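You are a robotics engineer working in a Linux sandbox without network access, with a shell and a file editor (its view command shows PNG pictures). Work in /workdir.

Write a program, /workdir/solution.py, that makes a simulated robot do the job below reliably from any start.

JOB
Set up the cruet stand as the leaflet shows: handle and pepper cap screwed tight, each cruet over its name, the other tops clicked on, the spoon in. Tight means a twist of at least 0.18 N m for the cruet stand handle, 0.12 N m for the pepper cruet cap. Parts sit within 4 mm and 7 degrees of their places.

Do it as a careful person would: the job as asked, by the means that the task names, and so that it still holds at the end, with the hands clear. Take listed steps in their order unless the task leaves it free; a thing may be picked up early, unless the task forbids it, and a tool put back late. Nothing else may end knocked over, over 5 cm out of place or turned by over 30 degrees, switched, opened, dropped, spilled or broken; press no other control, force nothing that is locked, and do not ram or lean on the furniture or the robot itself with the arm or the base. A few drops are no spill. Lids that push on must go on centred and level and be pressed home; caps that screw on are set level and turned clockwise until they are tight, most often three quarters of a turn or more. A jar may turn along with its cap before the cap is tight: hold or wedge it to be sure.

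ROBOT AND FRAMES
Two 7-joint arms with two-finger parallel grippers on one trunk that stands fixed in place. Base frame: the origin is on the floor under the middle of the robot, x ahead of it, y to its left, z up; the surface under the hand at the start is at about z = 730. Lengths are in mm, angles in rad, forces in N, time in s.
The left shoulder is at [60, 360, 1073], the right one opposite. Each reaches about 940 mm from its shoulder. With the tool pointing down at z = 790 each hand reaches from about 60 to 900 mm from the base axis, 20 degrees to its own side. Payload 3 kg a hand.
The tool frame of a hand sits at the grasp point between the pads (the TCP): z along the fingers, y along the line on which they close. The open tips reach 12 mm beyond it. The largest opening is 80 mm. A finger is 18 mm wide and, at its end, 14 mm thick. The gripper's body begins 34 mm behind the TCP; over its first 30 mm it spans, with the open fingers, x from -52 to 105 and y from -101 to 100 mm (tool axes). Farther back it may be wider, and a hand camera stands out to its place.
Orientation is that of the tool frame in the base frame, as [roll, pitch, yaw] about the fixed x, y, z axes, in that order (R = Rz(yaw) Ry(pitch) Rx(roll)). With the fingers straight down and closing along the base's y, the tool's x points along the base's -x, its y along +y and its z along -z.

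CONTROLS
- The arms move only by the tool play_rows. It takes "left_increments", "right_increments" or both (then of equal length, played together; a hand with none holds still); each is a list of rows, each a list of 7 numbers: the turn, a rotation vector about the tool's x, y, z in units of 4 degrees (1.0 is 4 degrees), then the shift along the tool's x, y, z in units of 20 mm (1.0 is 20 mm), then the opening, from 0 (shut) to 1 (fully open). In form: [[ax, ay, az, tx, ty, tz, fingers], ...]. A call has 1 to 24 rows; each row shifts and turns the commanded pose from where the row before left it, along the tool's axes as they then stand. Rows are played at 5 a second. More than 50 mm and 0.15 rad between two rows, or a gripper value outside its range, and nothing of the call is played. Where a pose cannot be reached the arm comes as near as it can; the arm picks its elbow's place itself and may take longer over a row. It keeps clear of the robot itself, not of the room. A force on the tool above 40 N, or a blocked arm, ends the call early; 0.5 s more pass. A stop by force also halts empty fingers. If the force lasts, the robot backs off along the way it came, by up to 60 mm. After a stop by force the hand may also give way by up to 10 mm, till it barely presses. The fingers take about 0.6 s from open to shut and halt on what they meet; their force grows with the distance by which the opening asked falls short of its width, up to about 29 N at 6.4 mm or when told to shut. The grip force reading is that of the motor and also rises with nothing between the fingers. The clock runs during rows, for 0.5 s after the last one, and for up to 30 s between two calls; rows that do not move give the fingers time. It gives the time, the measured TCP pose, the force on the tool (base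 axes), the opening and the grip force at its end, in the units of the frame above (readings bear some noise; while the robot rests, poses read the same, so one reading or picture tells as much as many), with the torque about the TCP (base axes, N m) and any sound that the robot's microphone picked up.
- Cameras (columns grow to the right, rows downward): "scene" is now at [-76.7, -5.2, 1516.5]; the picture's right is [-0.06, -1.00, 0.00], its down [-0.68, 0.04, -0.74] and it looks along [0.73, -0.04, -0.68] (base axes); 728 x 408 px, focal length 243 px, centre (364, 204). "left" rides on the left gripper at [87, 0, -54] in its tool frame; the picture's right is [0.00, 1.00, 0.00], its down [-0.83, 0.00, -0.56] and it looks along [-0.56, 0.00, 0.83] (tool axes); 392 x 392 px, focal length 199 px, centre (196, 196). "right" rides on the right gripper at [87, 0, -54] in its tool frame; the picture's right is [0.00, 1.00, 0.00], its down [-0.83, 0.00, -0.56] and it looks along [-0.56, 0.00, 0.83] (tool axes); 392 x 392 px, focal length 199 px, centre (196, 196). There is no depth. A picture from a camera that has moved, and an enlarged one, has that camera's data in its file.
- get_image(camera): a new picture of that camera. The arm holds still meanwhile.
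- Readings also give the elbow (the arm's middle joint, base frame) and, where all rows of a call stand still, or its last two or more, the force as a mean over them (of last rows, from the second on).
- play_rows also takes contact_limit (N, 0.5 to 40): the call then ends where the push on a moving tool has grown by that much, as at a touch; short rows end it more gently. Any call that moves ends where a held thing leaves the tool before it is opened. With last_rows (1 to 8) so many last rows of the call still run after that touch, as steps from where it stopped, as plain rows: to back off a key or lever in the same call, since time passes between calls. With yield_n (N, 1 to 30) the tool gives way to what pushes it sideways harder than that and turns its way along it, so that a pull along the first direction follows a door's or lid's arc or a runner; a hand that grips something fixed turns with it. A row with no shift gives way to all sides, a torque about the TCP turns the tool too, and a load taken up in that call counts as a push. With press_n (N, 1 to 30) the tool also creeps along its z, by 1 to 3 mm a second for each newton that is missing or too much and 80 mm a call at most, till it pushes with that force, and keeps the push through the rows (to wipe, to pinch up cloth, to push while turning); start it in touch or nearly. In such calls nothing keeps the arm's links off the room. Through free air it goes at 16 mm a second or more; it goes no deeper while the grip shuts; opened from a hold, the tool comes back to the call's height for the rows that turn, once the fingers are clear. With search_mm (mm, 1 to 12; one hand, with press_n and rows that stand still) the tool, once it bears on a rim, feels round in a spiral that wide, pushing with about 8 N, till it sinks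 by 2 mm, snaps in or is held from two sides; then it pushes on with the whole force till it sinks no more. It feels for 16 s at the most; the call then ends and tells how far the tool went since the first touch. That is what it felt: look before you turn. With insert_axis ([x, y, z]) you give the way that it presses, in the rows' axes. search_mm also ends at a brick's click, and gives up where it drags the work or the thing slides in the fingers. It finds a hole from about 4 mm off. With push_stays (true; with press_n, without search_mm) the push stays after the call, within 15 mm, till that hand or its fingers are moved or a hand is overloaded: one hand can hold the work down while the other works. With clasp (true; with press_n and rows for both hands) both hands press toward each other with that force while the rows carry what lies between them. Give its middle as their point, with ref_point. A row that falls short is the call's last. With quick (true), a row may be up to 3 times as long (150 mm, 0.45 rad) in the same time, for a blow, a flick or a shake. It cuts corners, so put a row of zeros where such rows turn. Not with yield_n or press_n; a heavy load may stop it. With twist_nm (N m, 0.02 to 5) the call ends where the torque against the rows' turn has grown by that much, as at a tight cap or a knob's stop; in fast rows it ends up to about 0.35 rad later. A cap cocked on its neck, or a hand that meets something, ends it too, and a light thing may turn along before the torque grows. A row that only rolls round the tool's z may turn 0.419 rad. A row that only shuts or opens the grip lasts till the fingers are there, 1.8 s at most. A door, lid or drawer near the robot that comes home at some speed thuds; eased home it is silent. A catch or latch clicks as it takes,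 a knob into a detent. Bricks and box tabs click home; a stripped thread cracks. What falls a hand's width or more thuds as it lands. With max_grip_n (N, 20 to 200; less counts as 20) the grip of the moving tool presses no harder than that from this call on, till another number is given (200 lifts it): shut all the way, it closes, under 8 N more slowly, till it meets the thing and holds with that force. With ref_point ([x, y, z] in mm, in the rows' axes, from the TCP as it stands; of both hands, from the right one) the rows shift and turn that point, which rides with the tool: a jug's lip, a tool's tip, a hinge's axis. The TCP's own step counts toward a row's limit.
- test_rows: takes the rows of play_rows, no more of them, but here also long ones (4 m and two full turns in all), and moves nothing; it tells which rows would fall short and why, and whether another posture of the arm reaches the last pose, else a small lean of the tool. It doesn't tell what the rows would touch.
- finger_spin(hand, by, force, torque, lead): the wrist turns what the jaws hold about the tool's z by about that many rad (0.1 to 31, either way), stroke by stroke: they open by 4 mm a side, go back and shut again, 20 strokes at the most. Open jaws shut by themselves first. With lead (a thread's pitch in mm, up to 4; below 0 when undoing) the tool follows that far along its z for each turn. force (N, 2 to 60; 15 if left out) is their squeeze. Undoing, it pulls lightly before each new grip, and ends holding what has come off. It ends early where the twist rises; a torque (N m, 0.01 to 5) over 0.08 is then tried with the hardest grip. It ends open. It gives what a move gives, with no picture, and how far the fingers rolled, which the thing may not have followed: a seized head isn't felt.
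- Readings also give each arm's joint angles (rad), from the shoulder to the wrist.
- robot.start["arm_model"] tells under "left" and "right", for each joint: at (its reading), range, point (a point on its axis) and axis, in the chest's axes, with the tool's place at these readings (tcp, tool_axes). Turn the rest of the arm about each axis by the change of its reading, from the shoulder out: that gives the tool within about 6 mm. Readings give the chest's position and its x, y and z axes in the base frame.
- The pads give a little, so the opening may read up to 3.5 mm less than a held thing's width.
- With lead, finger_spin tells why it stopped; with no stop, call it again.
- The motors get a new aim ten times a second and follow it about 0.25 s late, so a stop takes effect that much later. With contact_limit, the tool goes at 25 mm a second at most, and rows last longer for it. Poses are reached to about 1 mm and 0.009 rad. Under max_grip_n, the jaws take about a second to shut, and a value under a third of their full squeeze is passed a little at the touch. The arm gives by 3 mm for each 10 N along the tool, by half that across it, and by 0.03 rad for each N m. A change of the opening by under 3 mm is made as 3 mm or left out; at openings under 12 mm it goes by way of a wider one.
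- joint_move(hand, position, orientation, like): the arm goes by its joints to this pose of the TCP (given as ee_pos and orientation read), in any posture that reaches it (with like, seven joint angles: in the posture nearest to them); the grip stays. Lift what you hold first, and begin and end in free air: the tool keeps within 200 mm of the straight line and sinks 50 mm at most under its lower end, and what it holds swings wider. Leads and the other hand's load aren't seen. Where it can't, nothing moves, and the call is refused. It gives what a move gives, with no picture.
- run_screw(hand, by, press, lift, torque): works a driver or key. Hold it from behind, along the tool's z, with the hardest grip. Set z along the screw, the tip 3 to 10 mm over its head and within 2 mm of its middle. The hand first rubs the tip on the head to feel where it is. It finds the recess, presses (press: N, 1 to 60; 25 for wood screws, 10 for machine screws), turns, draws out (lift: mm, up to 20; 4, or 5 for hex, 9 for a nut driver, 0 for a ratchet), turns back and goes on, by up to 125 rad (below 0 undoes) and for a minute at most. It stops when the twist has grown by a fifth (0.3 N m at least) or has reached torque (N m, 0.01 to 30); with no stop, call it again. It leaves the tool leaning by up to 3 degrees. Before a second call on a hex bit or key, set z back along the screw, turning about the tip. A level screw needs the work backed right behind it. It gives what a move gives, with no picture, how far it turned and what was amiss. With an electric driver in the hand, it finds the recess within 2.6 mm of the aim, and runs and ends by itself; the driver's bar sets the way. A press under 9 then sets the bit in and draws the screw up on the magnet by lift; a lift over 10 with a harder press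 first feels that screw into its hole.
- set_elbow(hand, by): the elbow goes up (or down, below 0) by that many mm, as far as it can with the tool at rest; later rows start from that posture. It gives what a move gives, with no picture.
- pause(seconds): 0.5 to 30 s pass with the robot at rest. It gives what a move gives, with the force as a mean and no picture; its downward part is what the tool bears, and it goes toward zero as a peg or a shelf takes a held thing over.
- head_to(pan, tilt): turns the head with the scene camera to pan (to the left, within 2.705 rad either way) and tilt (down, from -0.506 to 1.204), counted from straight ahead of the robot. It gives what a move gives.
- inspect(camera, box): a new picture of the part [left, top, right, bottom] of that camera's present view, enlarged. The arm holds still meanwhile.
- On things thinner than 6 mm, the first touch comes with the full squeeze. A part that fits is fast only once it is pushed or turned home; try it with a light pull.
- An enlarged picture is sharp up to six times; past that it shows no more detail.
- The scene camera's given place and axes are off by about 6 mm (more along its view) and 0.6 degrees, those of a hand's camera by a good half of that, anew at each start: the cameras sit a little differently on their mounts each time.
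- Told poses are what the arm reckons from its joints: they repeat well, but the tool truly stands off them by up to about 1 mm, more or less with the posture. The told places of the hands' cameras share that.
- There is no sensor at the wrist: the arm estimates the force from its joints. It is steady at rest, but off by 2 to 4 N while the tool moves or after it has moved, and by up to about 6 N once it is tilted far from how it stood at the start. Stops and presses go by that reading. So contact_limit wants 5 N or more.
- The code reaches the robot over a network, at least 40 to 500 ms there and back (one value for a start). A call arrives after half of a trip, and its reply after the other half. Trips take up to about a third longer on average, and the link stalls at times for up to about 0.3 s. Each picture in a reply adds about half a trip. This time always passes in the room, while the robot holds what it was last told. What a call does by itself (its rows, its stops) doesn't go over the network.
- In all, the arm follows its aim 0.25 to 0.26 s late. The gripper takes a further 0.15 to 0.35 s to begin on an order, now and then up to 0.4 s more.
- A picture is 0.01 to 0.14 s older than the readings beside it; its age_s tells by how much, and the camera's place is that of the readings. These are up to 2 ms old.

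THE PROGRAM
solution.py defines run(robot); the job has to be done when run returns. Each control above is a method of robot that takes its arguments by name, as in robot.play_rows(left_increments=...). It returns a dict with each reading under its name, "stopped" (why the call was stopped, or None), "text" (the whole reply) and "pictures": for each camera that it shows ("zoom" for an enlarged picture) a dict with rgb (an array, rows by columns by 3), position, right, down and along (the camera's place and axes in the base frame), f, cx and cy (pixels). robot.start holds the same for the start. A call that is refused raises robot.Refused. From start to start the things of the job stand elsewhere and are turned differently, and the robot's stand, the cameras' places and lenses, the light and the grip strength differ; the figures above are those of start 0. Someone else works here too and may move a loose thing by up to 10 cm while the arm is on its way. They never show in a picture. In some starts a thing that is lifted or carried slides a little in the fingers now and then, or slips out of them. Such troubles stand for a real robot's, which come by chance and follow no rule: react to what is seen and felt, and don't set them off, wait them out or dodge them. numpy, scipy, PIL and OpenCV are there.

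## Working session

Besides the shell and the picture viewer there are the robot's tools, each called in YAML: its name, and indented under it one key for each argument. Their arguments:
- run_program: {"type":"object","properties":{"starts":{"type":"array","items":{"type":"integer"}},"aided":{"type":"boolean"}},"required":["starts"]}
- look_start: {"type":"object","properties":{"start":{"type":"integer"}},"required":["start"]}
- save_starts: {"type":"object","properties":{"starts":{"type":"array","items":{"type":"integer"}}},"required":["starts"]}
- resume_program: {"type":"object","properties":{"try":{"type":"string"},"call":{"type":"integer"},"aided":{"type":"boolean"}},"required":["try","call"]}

Start 0 reads:
clock: 0.0
left_ee_pos: [526.0, 251.6, 1060.6]
left_orientation: [-3.142, 0.0, 3.14]
left_ft_force: [0.0, 0.0, 0.0]
left_moment: [0.0, 0.0, 0.0]
left_gripper_width: 80.0
left_finger_force: 0.2
left_joint angles: [0.126, -0.194, 0.099, 2.316, 0.023, 1.019, 0.209]
left_elbow: [79.2, 348.9, 1398.9]
right_ee_pos: [651.9, -220.6, 1046.7]
right_orientation: [-3.141, 0.0, -3.141]
right_ft_force: [0.0, 0.0, 0.0]
right_moment: [0.0, 0.0, 0.0]
right_gripper_width: 80.0
right_finger_force: 0.2
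right_joint angles: [0.157, 0.201, 0.079, 1.871, -0.017, 1.07, 0.244]
right_elbow: [201.2, -331.1, 1366.0]
chest position: [-0.1, -0.1, 1073.0]
chest axes: [[1.0, 0.0, 0.0], [0.0, 1.0, 0.0], [0.0, 0.0, 1.0]]
head pan, tilt: [-0.061, 0.744]
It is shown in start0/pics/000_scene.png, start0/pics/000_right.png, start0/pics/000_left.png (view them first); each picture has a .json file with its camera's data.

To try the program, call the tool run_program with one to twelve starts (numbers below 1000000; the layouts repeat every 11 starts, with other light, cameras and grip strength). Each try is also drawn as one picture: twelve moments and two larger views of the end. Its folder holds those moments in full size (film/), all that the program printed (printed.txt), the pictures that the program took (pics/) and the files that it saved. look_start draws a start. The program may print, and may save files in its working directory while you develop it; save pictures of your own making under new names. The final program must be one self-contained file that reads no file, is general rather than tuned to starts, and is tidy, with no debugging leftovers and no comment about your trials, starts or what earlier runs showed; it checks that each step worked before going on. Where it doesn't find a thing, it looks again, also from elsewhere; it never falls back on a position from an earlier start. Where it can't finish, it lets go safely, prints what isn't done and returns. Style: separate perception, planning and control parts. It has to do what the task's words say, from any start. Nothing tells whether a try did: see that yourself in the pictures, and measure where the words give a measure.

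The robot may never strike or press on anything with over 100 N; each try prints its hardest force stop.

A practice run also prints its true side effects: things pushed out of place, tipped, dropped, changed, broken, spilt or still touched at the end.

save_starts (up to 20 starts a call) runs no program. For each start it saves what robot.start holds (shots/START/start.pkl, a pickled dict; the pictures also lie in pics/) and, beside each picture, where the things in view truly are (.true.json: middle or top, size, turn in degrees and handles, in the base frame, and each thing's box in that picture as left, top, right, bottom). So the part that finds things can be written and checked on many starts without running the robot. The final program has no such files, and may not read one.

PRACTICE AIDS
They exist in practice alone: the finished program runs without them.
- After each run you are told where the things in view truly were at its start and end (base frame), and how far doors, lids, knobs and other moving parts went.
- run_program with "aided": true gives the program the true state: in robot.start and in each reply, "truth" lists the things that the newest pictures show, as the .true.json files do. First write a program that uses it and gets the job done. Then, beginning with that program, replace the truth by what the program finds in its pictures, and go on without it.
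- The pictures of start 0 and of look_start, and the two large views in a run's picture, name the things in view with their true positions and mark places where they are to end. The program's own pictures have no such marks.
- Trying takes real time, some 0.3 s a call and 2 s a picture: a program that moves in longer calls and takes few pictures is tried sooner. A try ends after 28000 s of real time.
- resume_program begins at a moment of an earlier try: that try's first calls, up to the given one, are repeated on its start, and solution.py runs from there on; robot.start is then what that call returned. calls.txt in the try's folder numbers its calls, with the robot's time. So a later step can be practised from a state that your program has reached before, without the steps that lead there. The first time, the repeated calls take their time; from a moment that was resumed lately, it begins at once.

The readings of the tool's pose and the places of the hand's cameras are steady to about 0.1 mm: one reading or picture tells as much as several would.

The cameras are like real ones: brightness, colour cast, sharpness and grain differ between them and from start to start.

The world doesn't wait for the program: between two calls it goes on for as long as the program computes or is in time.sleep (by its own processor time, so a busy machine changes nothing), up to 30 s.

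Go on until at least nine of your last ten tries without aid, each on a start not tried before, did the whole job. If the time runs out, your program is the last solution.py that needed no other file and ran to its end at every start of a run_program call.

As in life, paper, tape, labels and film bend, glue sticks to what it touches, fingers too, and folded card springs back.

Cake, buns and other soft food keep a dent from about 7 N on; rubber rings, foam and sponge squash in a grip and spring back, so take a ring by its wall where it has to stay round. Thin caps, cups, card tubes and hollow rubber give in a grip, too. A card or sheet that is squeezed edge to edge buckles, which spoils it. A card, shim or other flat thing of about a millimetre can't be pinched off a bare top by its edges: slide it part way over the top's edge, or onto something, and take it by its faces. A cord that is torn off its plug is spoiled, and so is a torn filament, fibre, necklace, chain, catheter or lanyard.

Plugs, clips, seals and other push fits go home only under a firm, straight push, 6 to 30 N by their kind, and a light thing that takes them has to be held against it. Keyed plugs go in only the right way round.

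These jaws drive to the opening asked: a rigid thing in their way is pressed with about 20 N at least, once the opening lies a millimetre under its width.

```bash
cd /workdir; ls -laR . | head -60; cat start0/pics/*.json; nproc; free -g; python3 -c "import cv2, scipy, numpy; print(cv2.__version__, scipy.__version__, numpy.__version__)"
```

```text
.:
total 16
drwxr-xr-x  4 agent agent 4096 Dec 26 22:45 .
drwxr-xr-x 22 root  root  4096 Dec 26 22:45 ..
drwxr-xr-x  2 agent agent 4096 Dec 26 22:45 pics
drwxr-xr-x  3 agent agent 4096 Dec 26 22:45 start0

./pics:
total 8
drwxr-xr-x 2 agent agent 4096 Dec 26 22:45 .
drwxr-xr-x 4 agent agent 4096 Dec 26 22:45 ..

./start0:
total 12
drwxr-xr-x 3 agent agent 4096 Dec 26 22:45 .
drwxr-xr-x 4 agent agent 4096 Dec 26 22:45 ..
drwxr-xr-x 2 agent agent 4096 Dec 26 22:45 pics

./start0/pics:
total 1004
drwxr-xr-x 2 agent agent   4096 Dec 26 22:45 .
drwxr-xr-x 3 agent agent   4096 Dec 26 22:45 ..
-rw-r--r-- 1 agent agent    193 Jan  1  1970 000_left.json
-rw-r--r-- 1 agent agent 227438 Jan  1  1970 000_left.png
-rw-r--r-- 1 agent agent    192 Jan  1  1970 000_right.json
-rw-r--r-- 1 agent agent 239383 Jan  1  1970 000_right.png
-rw-r--r-- 1 agent agent    195 Jan  1  1970 000_scene.json
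-rw-r--r-- 1 agent agent 535865 Jan  1  1970 000_scene.png
{"position": [440.3, 251.9, 1114.7], "right": [0.0003, 1.0, 0.0004], "down": [0.8269, -0.0004, 0.5623], "along": [0.5623, 0.0001, -0.8269], "f": 199.0, "cx": 196.0, "cy": 196.0, "age_s": 0.036}{"position": [565.3, -220.5, 1100.4], "right": [-0.0011, 1.0, 0.0003], "down": [0.827, 0.0008, 0.5622], "along": [0.5622, 0.0008, -0.827], "f": 199.0, "cx": 196.0, "cy": 196.0, "age_s": 0.044}{"position": [-76.7, -5.2, 1516.5], "right": [-0.0602, -0.9982, 0.0], "down": [-0.676, 0.0408, -0.7357], "along": [0.7344, -0.0443, -0.6773], "f": 243.3, "cx": 364.0, "cy": 204.0, "age_s": 0.047}2
               total        used        free      shared  buff/cache   available
Mem:               3           0           3           0           0           3
Swap:              0           0           0
4.12.0 1.16.1 2.3.5
```

View /workdir/start0/pics/000_scene.png

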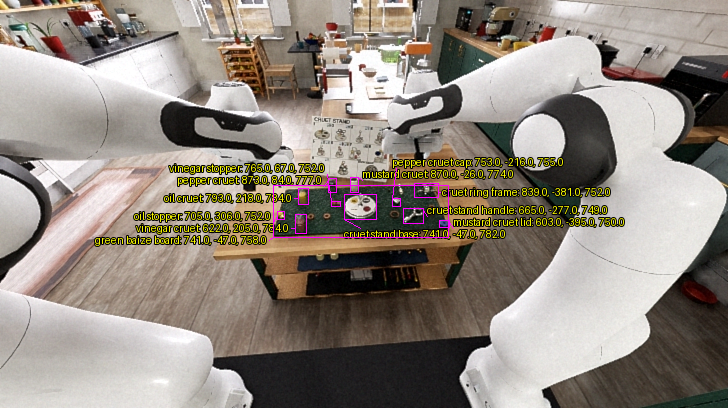

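View /workdir/start0/pics/000_right.png

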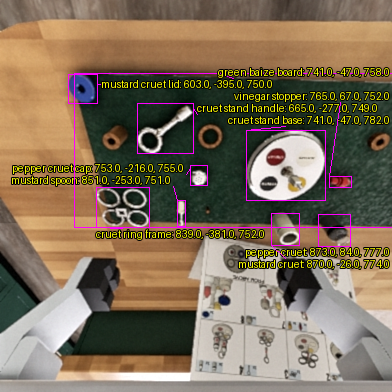

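View /workdir/start0/pics/000_left.png

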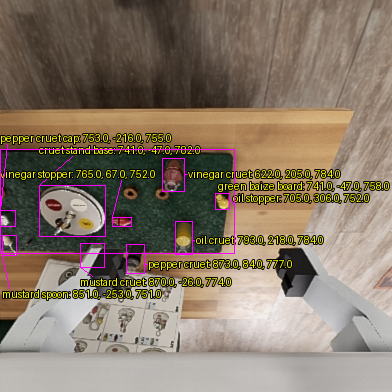

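save_starts:
  starts: [0,1,2,3,4,5,6,7,8,9,10,11,12,13,14,15,16,17,18,19]

```text
shots/0: start.pkl, pics/000_scene.true.json, pics/000_right.true.json, pics/000_left.true.json
shots/1: start.pkl, pics/000_scene.true.json, pics/000_right.true.json, pics/000_left.true.json
shots/2: start.pkl, pics/000_scene.true.json, pics/000_right.true.json, pics/000_left.true.json
shots/3: start.pkl, pics/000_scene.true.json, pics/000_right.true.json, pics/000_left.true.json
shots/4: start.pkl, pics/000_scene.true.json, pics/000_right.true.json, pics/000_left.true.json
shots/5: start.pkl, pics/000_scene.true.json, pics/000_right.true.json, pics/000_left.true.json
shots/6: start.pkl, pics/000_scene.true.json, pics/000_right.true.json, pics/000_left.true.json
shots/7: start.pkl, pics/000_scene.true.json, pics/000_right.true.json, pics/000_left.true.json
shots/8: start.pkl, pics/000_scene.true.json, pics/000_right.true.json, pics/000_left.true.json
shots/9: start.pkl, pics/000_scene.true.json, pics/000_right.true.json, pics/000_left.true.json
shots/10: start.pkl, pics/000_scene.true.json, pics/000_right.true.json, pics/000_left.true.json
shots/11: start.pkl, pics/000_scene.true.json, pics/000_right.true.json, pics/000_left.true.json
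shots/12: start.pkl, pics/000_scene.true.json, pics/000_right.true.json, pics/000_left.true.json
shots/13: start.pkl, pics/000_scene.true.json, pics/000_right.true.json, pics/000_left.true.json
shots/14: start.pkl, pics/000_scene.true.json, pics/000_right.true.json, pics/000_left.true.json
shots/15: start.pkl, pics/000_scene.true.json, pics/000_right.true.json, pics/000_left.true.json
shots/16: start.pkl, pics/000_scene.true.json, pics/000_right.true.json, pics/000_left.true.json
shots/17: start.pkl, pics/000_scene.true.json, pics/000_right.true.json, pics/000_left.true.json
shots/18: start.pkl, pics/000_scene.true.json, pics/000_right.true.json, pics/000_left.true.json
shots/19: start.pkl, pics/000_scene.true.json, pics/000_right.true.json, pics/000_left.true.json
```

look_start:
  start: 1

```text
clock: 0.0
left_ee_pos: [503.3, 295.5, 1005.9]
left_orientation: [3.14, 0.0, 3.138]
left_ft_force: [0.0, 0.0, 0.0]
left_moment: [0.0, 0.0, 0.0]
left_gripper_width: 79.9
left_finger_force: 0.1
left_joint angles: [0.065, -0.211, 0.08, 2.489, 0.021, 0.864, 0.126]
left_elbow: [72.9, 351.8, 1398.9]
right_ee_pos: [509.9, -183.8, 983.5]
right_orientation: [3.141, 0.0, -3.141]
right_ft_force: [0.0, 0.0, 0.0]
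right_moment: [0.0, 0.0, 0.0]
right_gripper_width: 79.9
right_finger_force: 0.0
right_joint angles: [0.29, -0.073, 0.084, 2.4, 0.007, 0.815, 0.368]
right_elbow: [114.9, -336.1, 1394.1]
chest position: [-0.0, -0.1, 1072.9]
chest axes: [[1.0, 0.0, 0.0], [0.0, 1.0, 0.0], [0.0, 0.0, 1.0]]
head pan, tilt: [0.131, 0.778]
pictures: runs/002_start1/pics/000_scene.png, runs/002_start1/pics/000_right.png, runs/002_start1/pics/000_left.png
```

```bash
cd /workdir; cat shots/0/pics/000_scene.true.json; echo; python3 -c "
import pickle
d=pickle.load(open('shots/0/start.pkl','rb'))
for k,v in d.items():
    if k=='pictures':
        for c,p in v.items(): print(c,{a:(b if a!='rgb' else b.shape) for a,b in p.items()})
    else: print(k,':',v)
"
```

```text
{"time_s": 0.0, "things": [{"name": "cruet stand base", "centre": [741.0, -47.0, 782.0], "size": [148.0, 148.0, 80.0], "yaw": -91.0, "tilt": 0, "foot_top_z": [742.0, 822.0], "box": [344, 194, 376, 219]}, {"name": "cruet ring frame", "centre": [839.0, -381.0, 752.0], "size": [104.0, 104.0, 21.0], "yaw": 88.0, "tilt": 0, "foot_top_z": [742.0, 763.0], "box": [414, 183, 438, 197]}, {"name": "oil cruet", "centre": [793.0, 218.0, 784.0], "size": [38.0, 38.0, 84.0], "yaw": -1.0, "tilt": 0, "foot_top_z": [742.0, 826.0], "box": [298, 188, 308, 204]}, {"name": "vinegar cruet", "centre": [622.0, 205.0, 784.0], "size": [38.0, 38.0, 84.0], "yaw": -77.0, "tilt": 0, "foot_top_z": [742.0, 826.0], "box": [295, 214, 306, 233]}, {"name": "pepper cruet", "centre": [873.0, 84.0, 777.0], "size": [38.0, 38.0, 70.0], "yaw": 131.0, "tilt": 0, "foot_top_z": [742.0, 812.0], "box": [328, 178, 336, 192]}, {"name": "mustard cruet", "centre": [870.0, -26.0, 774.0], "size": [38.0, 38.0, 64.0], "yaw": 7.0, "tilt": 0, "foot_top_z": [742.0, 806.0], "box": [350, 177,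 358, 192]}, {"name": "mustard spoon", "centre": [851.0, -253.0, 751.0], "size": [17.0, 17.0, 68.0], "yaw": -92.0, "tilt": 95, "foot_top_z": [739.0, 764.0]}, {"name": "cruet stand handle", "centre": [665.0, -277.0, 749.0], "size": [48.0, 18.0, 115.0], "yaw": 36.0, "tilt": 92, "foot_top_z": [735.0, 763.0], "box": [403, 208, 423, 223]}, {"name": "oil stopper", "centre": [705.0, 306.0, 752.0], "size": [23.0, 23.0, 37.0], "yaw": 164.0, "tilt": 82, "foot_top_z": [737.0, 768.0], "box": [277, 211, 284, 219]}, {"name": "vinegar stopper", "centre": [765.0, 67.0, 752.0], "size": [21.0, 21.0, 43.0], "yaw": -2.0, "tilt": 91, "foot_top_z": [740.0, 765.0], "box": [331, 201, 340, 206]}, {"name": "pepper cruet cap", "centre": [753.0, -216.0, 755.0], "size": [34.0, 34.0, 26.0], "yaw": 173.0, "tilt": 0, "foot_top_z": [742.0, 768.0], "box": [392, 198, 400, 206]}, {"name": "mustard cruet lid", "centre": [603.0, -395.0, 750.0], "size": [38.0, 38.0, 16.0], "yaw": -141.0, "tilt": 0, "foot_top_z": [742.0, 758.0], "box": [439, 220, 449, 227]}, {"name": "green baize board", "centre": [741.0, -47.0, 758.0], "size": [740.0, 300.0, 56.0], "yaw": -91.0, "tilt": 0, "foot_top_z": [730.0, 786.0], "box": [273, 185, 448, 237]}]}
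stopped : None
text : clock: 0.0
left_ee_pos: [526.0, 251.6, 1060.6]
left_orientation: [-3.142, 0.0, 3.14]
left_ft_force: [0.0, 0.0, 0.0]
left_moment: [0.0, 0.0, 0.0]
left_gripper_width: 80.0
left_finger_force: 0.2
left_joint angles: [0.126, -0.194, 0.099, 2.316, 0.023, 1.019, 0.209]
left_elbow: [79.2, 348.9, 1398.9]
right_ee_pos: [651.9, -220.6, 1046.7]
right_orientation: [-3.141, 0.0, -3.141]
right_ft_force: [0.0, 0.0, 0.0]
right_moment: [0.0, 0.0, 0.0]
right_gripper_width: 80.0
right_finger_force: 0.2
right_joint angles: [0.157, 0.201, 0.079, 1.871, -0.017, 1.07, 0.244]
right_elbow: [201.2, -331.1, 1366.0]
chest position: [-0.1, -0.1, 1073.0]
chest axes: [[1.0, 0.0, 0.0], [0.0, 1.0, 0.0], [0.0, 0.0, 1.0]]
head pan, tilt: [-0.061, 0.744]
clock : 0.0
left_ee_pos : [526.0, 251.6, 1060.6]
left_orientation : [-3.142, 0.0, 3.14]
left_ft_force : [0.0, 0.0, 0.0]
left_moment : [0.0, 0.0, 0.0]
left_gripper_width : 80.0
left_finger_force : 0.2
left_joint angles : [0.126, -0.194, 0.099, 2.316, 0.023, 1.019, 0.209]
left_elbow : [79.2, 348.9, 1398.9]
right_ee_pos : [651.9, -220.6, 1046.7]
right_orientation : [-3.141, 0.0, -3.141]
right_ft_force : [0.0, 0.0, 0.0]
right_moment : [0.0, 0.0, 0.0]
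right_gripper_width : 80.0
right_finger_force : 0.2
right_joint angles : [0.157, 0.201, 0.079, 1.871, -0.017, 1.07, 0.244]
right_elbow : [201.2, -331.1, 1366.0]
chest position : [-0.1, -0.1, 1073.0]
chest axes : [[1.0, 0.0, 0.0], [0.0, 1.0, 0.0], [0.0, 0.0, 1.0]]
head pan, tilt : [-0.061, 0.744]
scene {'position': array([ -76.7,   -5.2, 1516.5]), 'right': array([-0.0602, -0.9982,  0.    ]), 'down': array([-0.676 ,  0.0408, -0.7357]), 'along': array([ 0.7344, -0.0443, -0.6773]), 'f': 243.3, 'cx': 364.0, 'cy': 204.0, 'age_s': 0.047, 'rgb': (408, 728, 3)}
right {'position': array([ 565.3, -220.5, 1100.4]), 'right': array([-1.1e-03,  1.0e+00,  3.0e-04]), 'down': array([8.270e-01, 8.000e-04, 5.622e-01]), 'along': array([ 5.622e-01,  8.000e-04, -8.270e-01]), 'f': 199.0, 'cx': 196.0, 'cy': 196.0, 'age_s': 0.044, 'rgb': (392, 392, 3)}
left {'position': array([ 440.3,  251.9, 1114.7]), 'right': array([3.e-04, 1.e+00, 4.e-04]), 'down': array([ 8.269e-01, -4.000e-04,  5.623e-01]), 'along': array([ 5.623e-01,  1.000e-04, -8.269e-01]), 'f': 199.0, 'cx': 196.0, 'cy': 196.0, 'age_s': 0.036, 'rgb': (392, 392, 3)}
arm_model : {'left': {'at': [0.12549, -0.19373, 0.09931, 2.31623, 0.02182, 1.01875, 0.21031], 'range': [[-2.86234, 2.86234], [-1.72788, 1.72788], [-2.86234, 2.86234], [0.10472, 3.03687], [-2.86234, 2.86234], [-0.57596, 3.12414], [-3.64774, 2.07694]], 'point': [[60.0, 360.0, 0.0], [60.0, 360.0, 0.0], [-0.4, 367.6, 310.1], [78.5, 349.4, 325.9], [440.1, 270.0, 194.6], [440.1, 270.0, 194.6], [526.1, 251.6, 87.5]], 'axis': [[0.0, 0.0, -1.0], [0.1252, 0.9921, 0.0], [0.191, -0.0241, -0.9813], [0.2211, 0.9751, 0.0191], [-0.8323, 0.1785, 0.5248], [0.21, 0.9777, 0.0005], [0.0004, -0.0006, 1.0]], 'slides': [False, False, False, False, False, False, False], 'tcp': [526.0, 251.6, -12.5], 'tool_axes':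 [[-1.0, 0.0013, 0.0004], [0.0013, 1.0, 0.0006], [-0.0004, 0.0006, -1.0]]}, 'right': {'at': [0.15743, 0.20141, 0.07889, 1.87152, -0.01745, 1.06971, 0.24365], 'range': [[-2.86234, 2.86234], [-1.72788, 1.72788], [-2.86234, 2.86234], [0.10472, 3.03687], [-2.86234, 2.86234], [-0.57596, 3.12414], [-3.64774, 2.07694]], 'point': [[60.0, -360.0, 0.0], [60.0, -360.0, 0.0], [122.5, -350.1, 309.6], [201.0, -331.0, 293.1], [566.7, -241.8, 180.9], [566.7, -241.8, 180.9], [652.0, -220.6, 73.9]], 'axis': [[0.0, 0.0, 1.0], [-0.1567, 0.9876, 0.0], [0.1976, 0.0314, 0.9798], [-0.2325, 0.9725, 0.0158], [0.8511, 0.2113, -0.4807], [-0.2407, 0.9706, 0.0005], [-0.0005, 0.0003, -1.0]], 'slides': [False, False, False, False, False, False, False], 'tcp': [652.0, -220.6, -26.1], 'tool_axes': [[-1.0, 0.0006, 0.0005], [0.0006, 1.0, 0.0003], [-0.0005, 0.0003, -1.0]]}}
```

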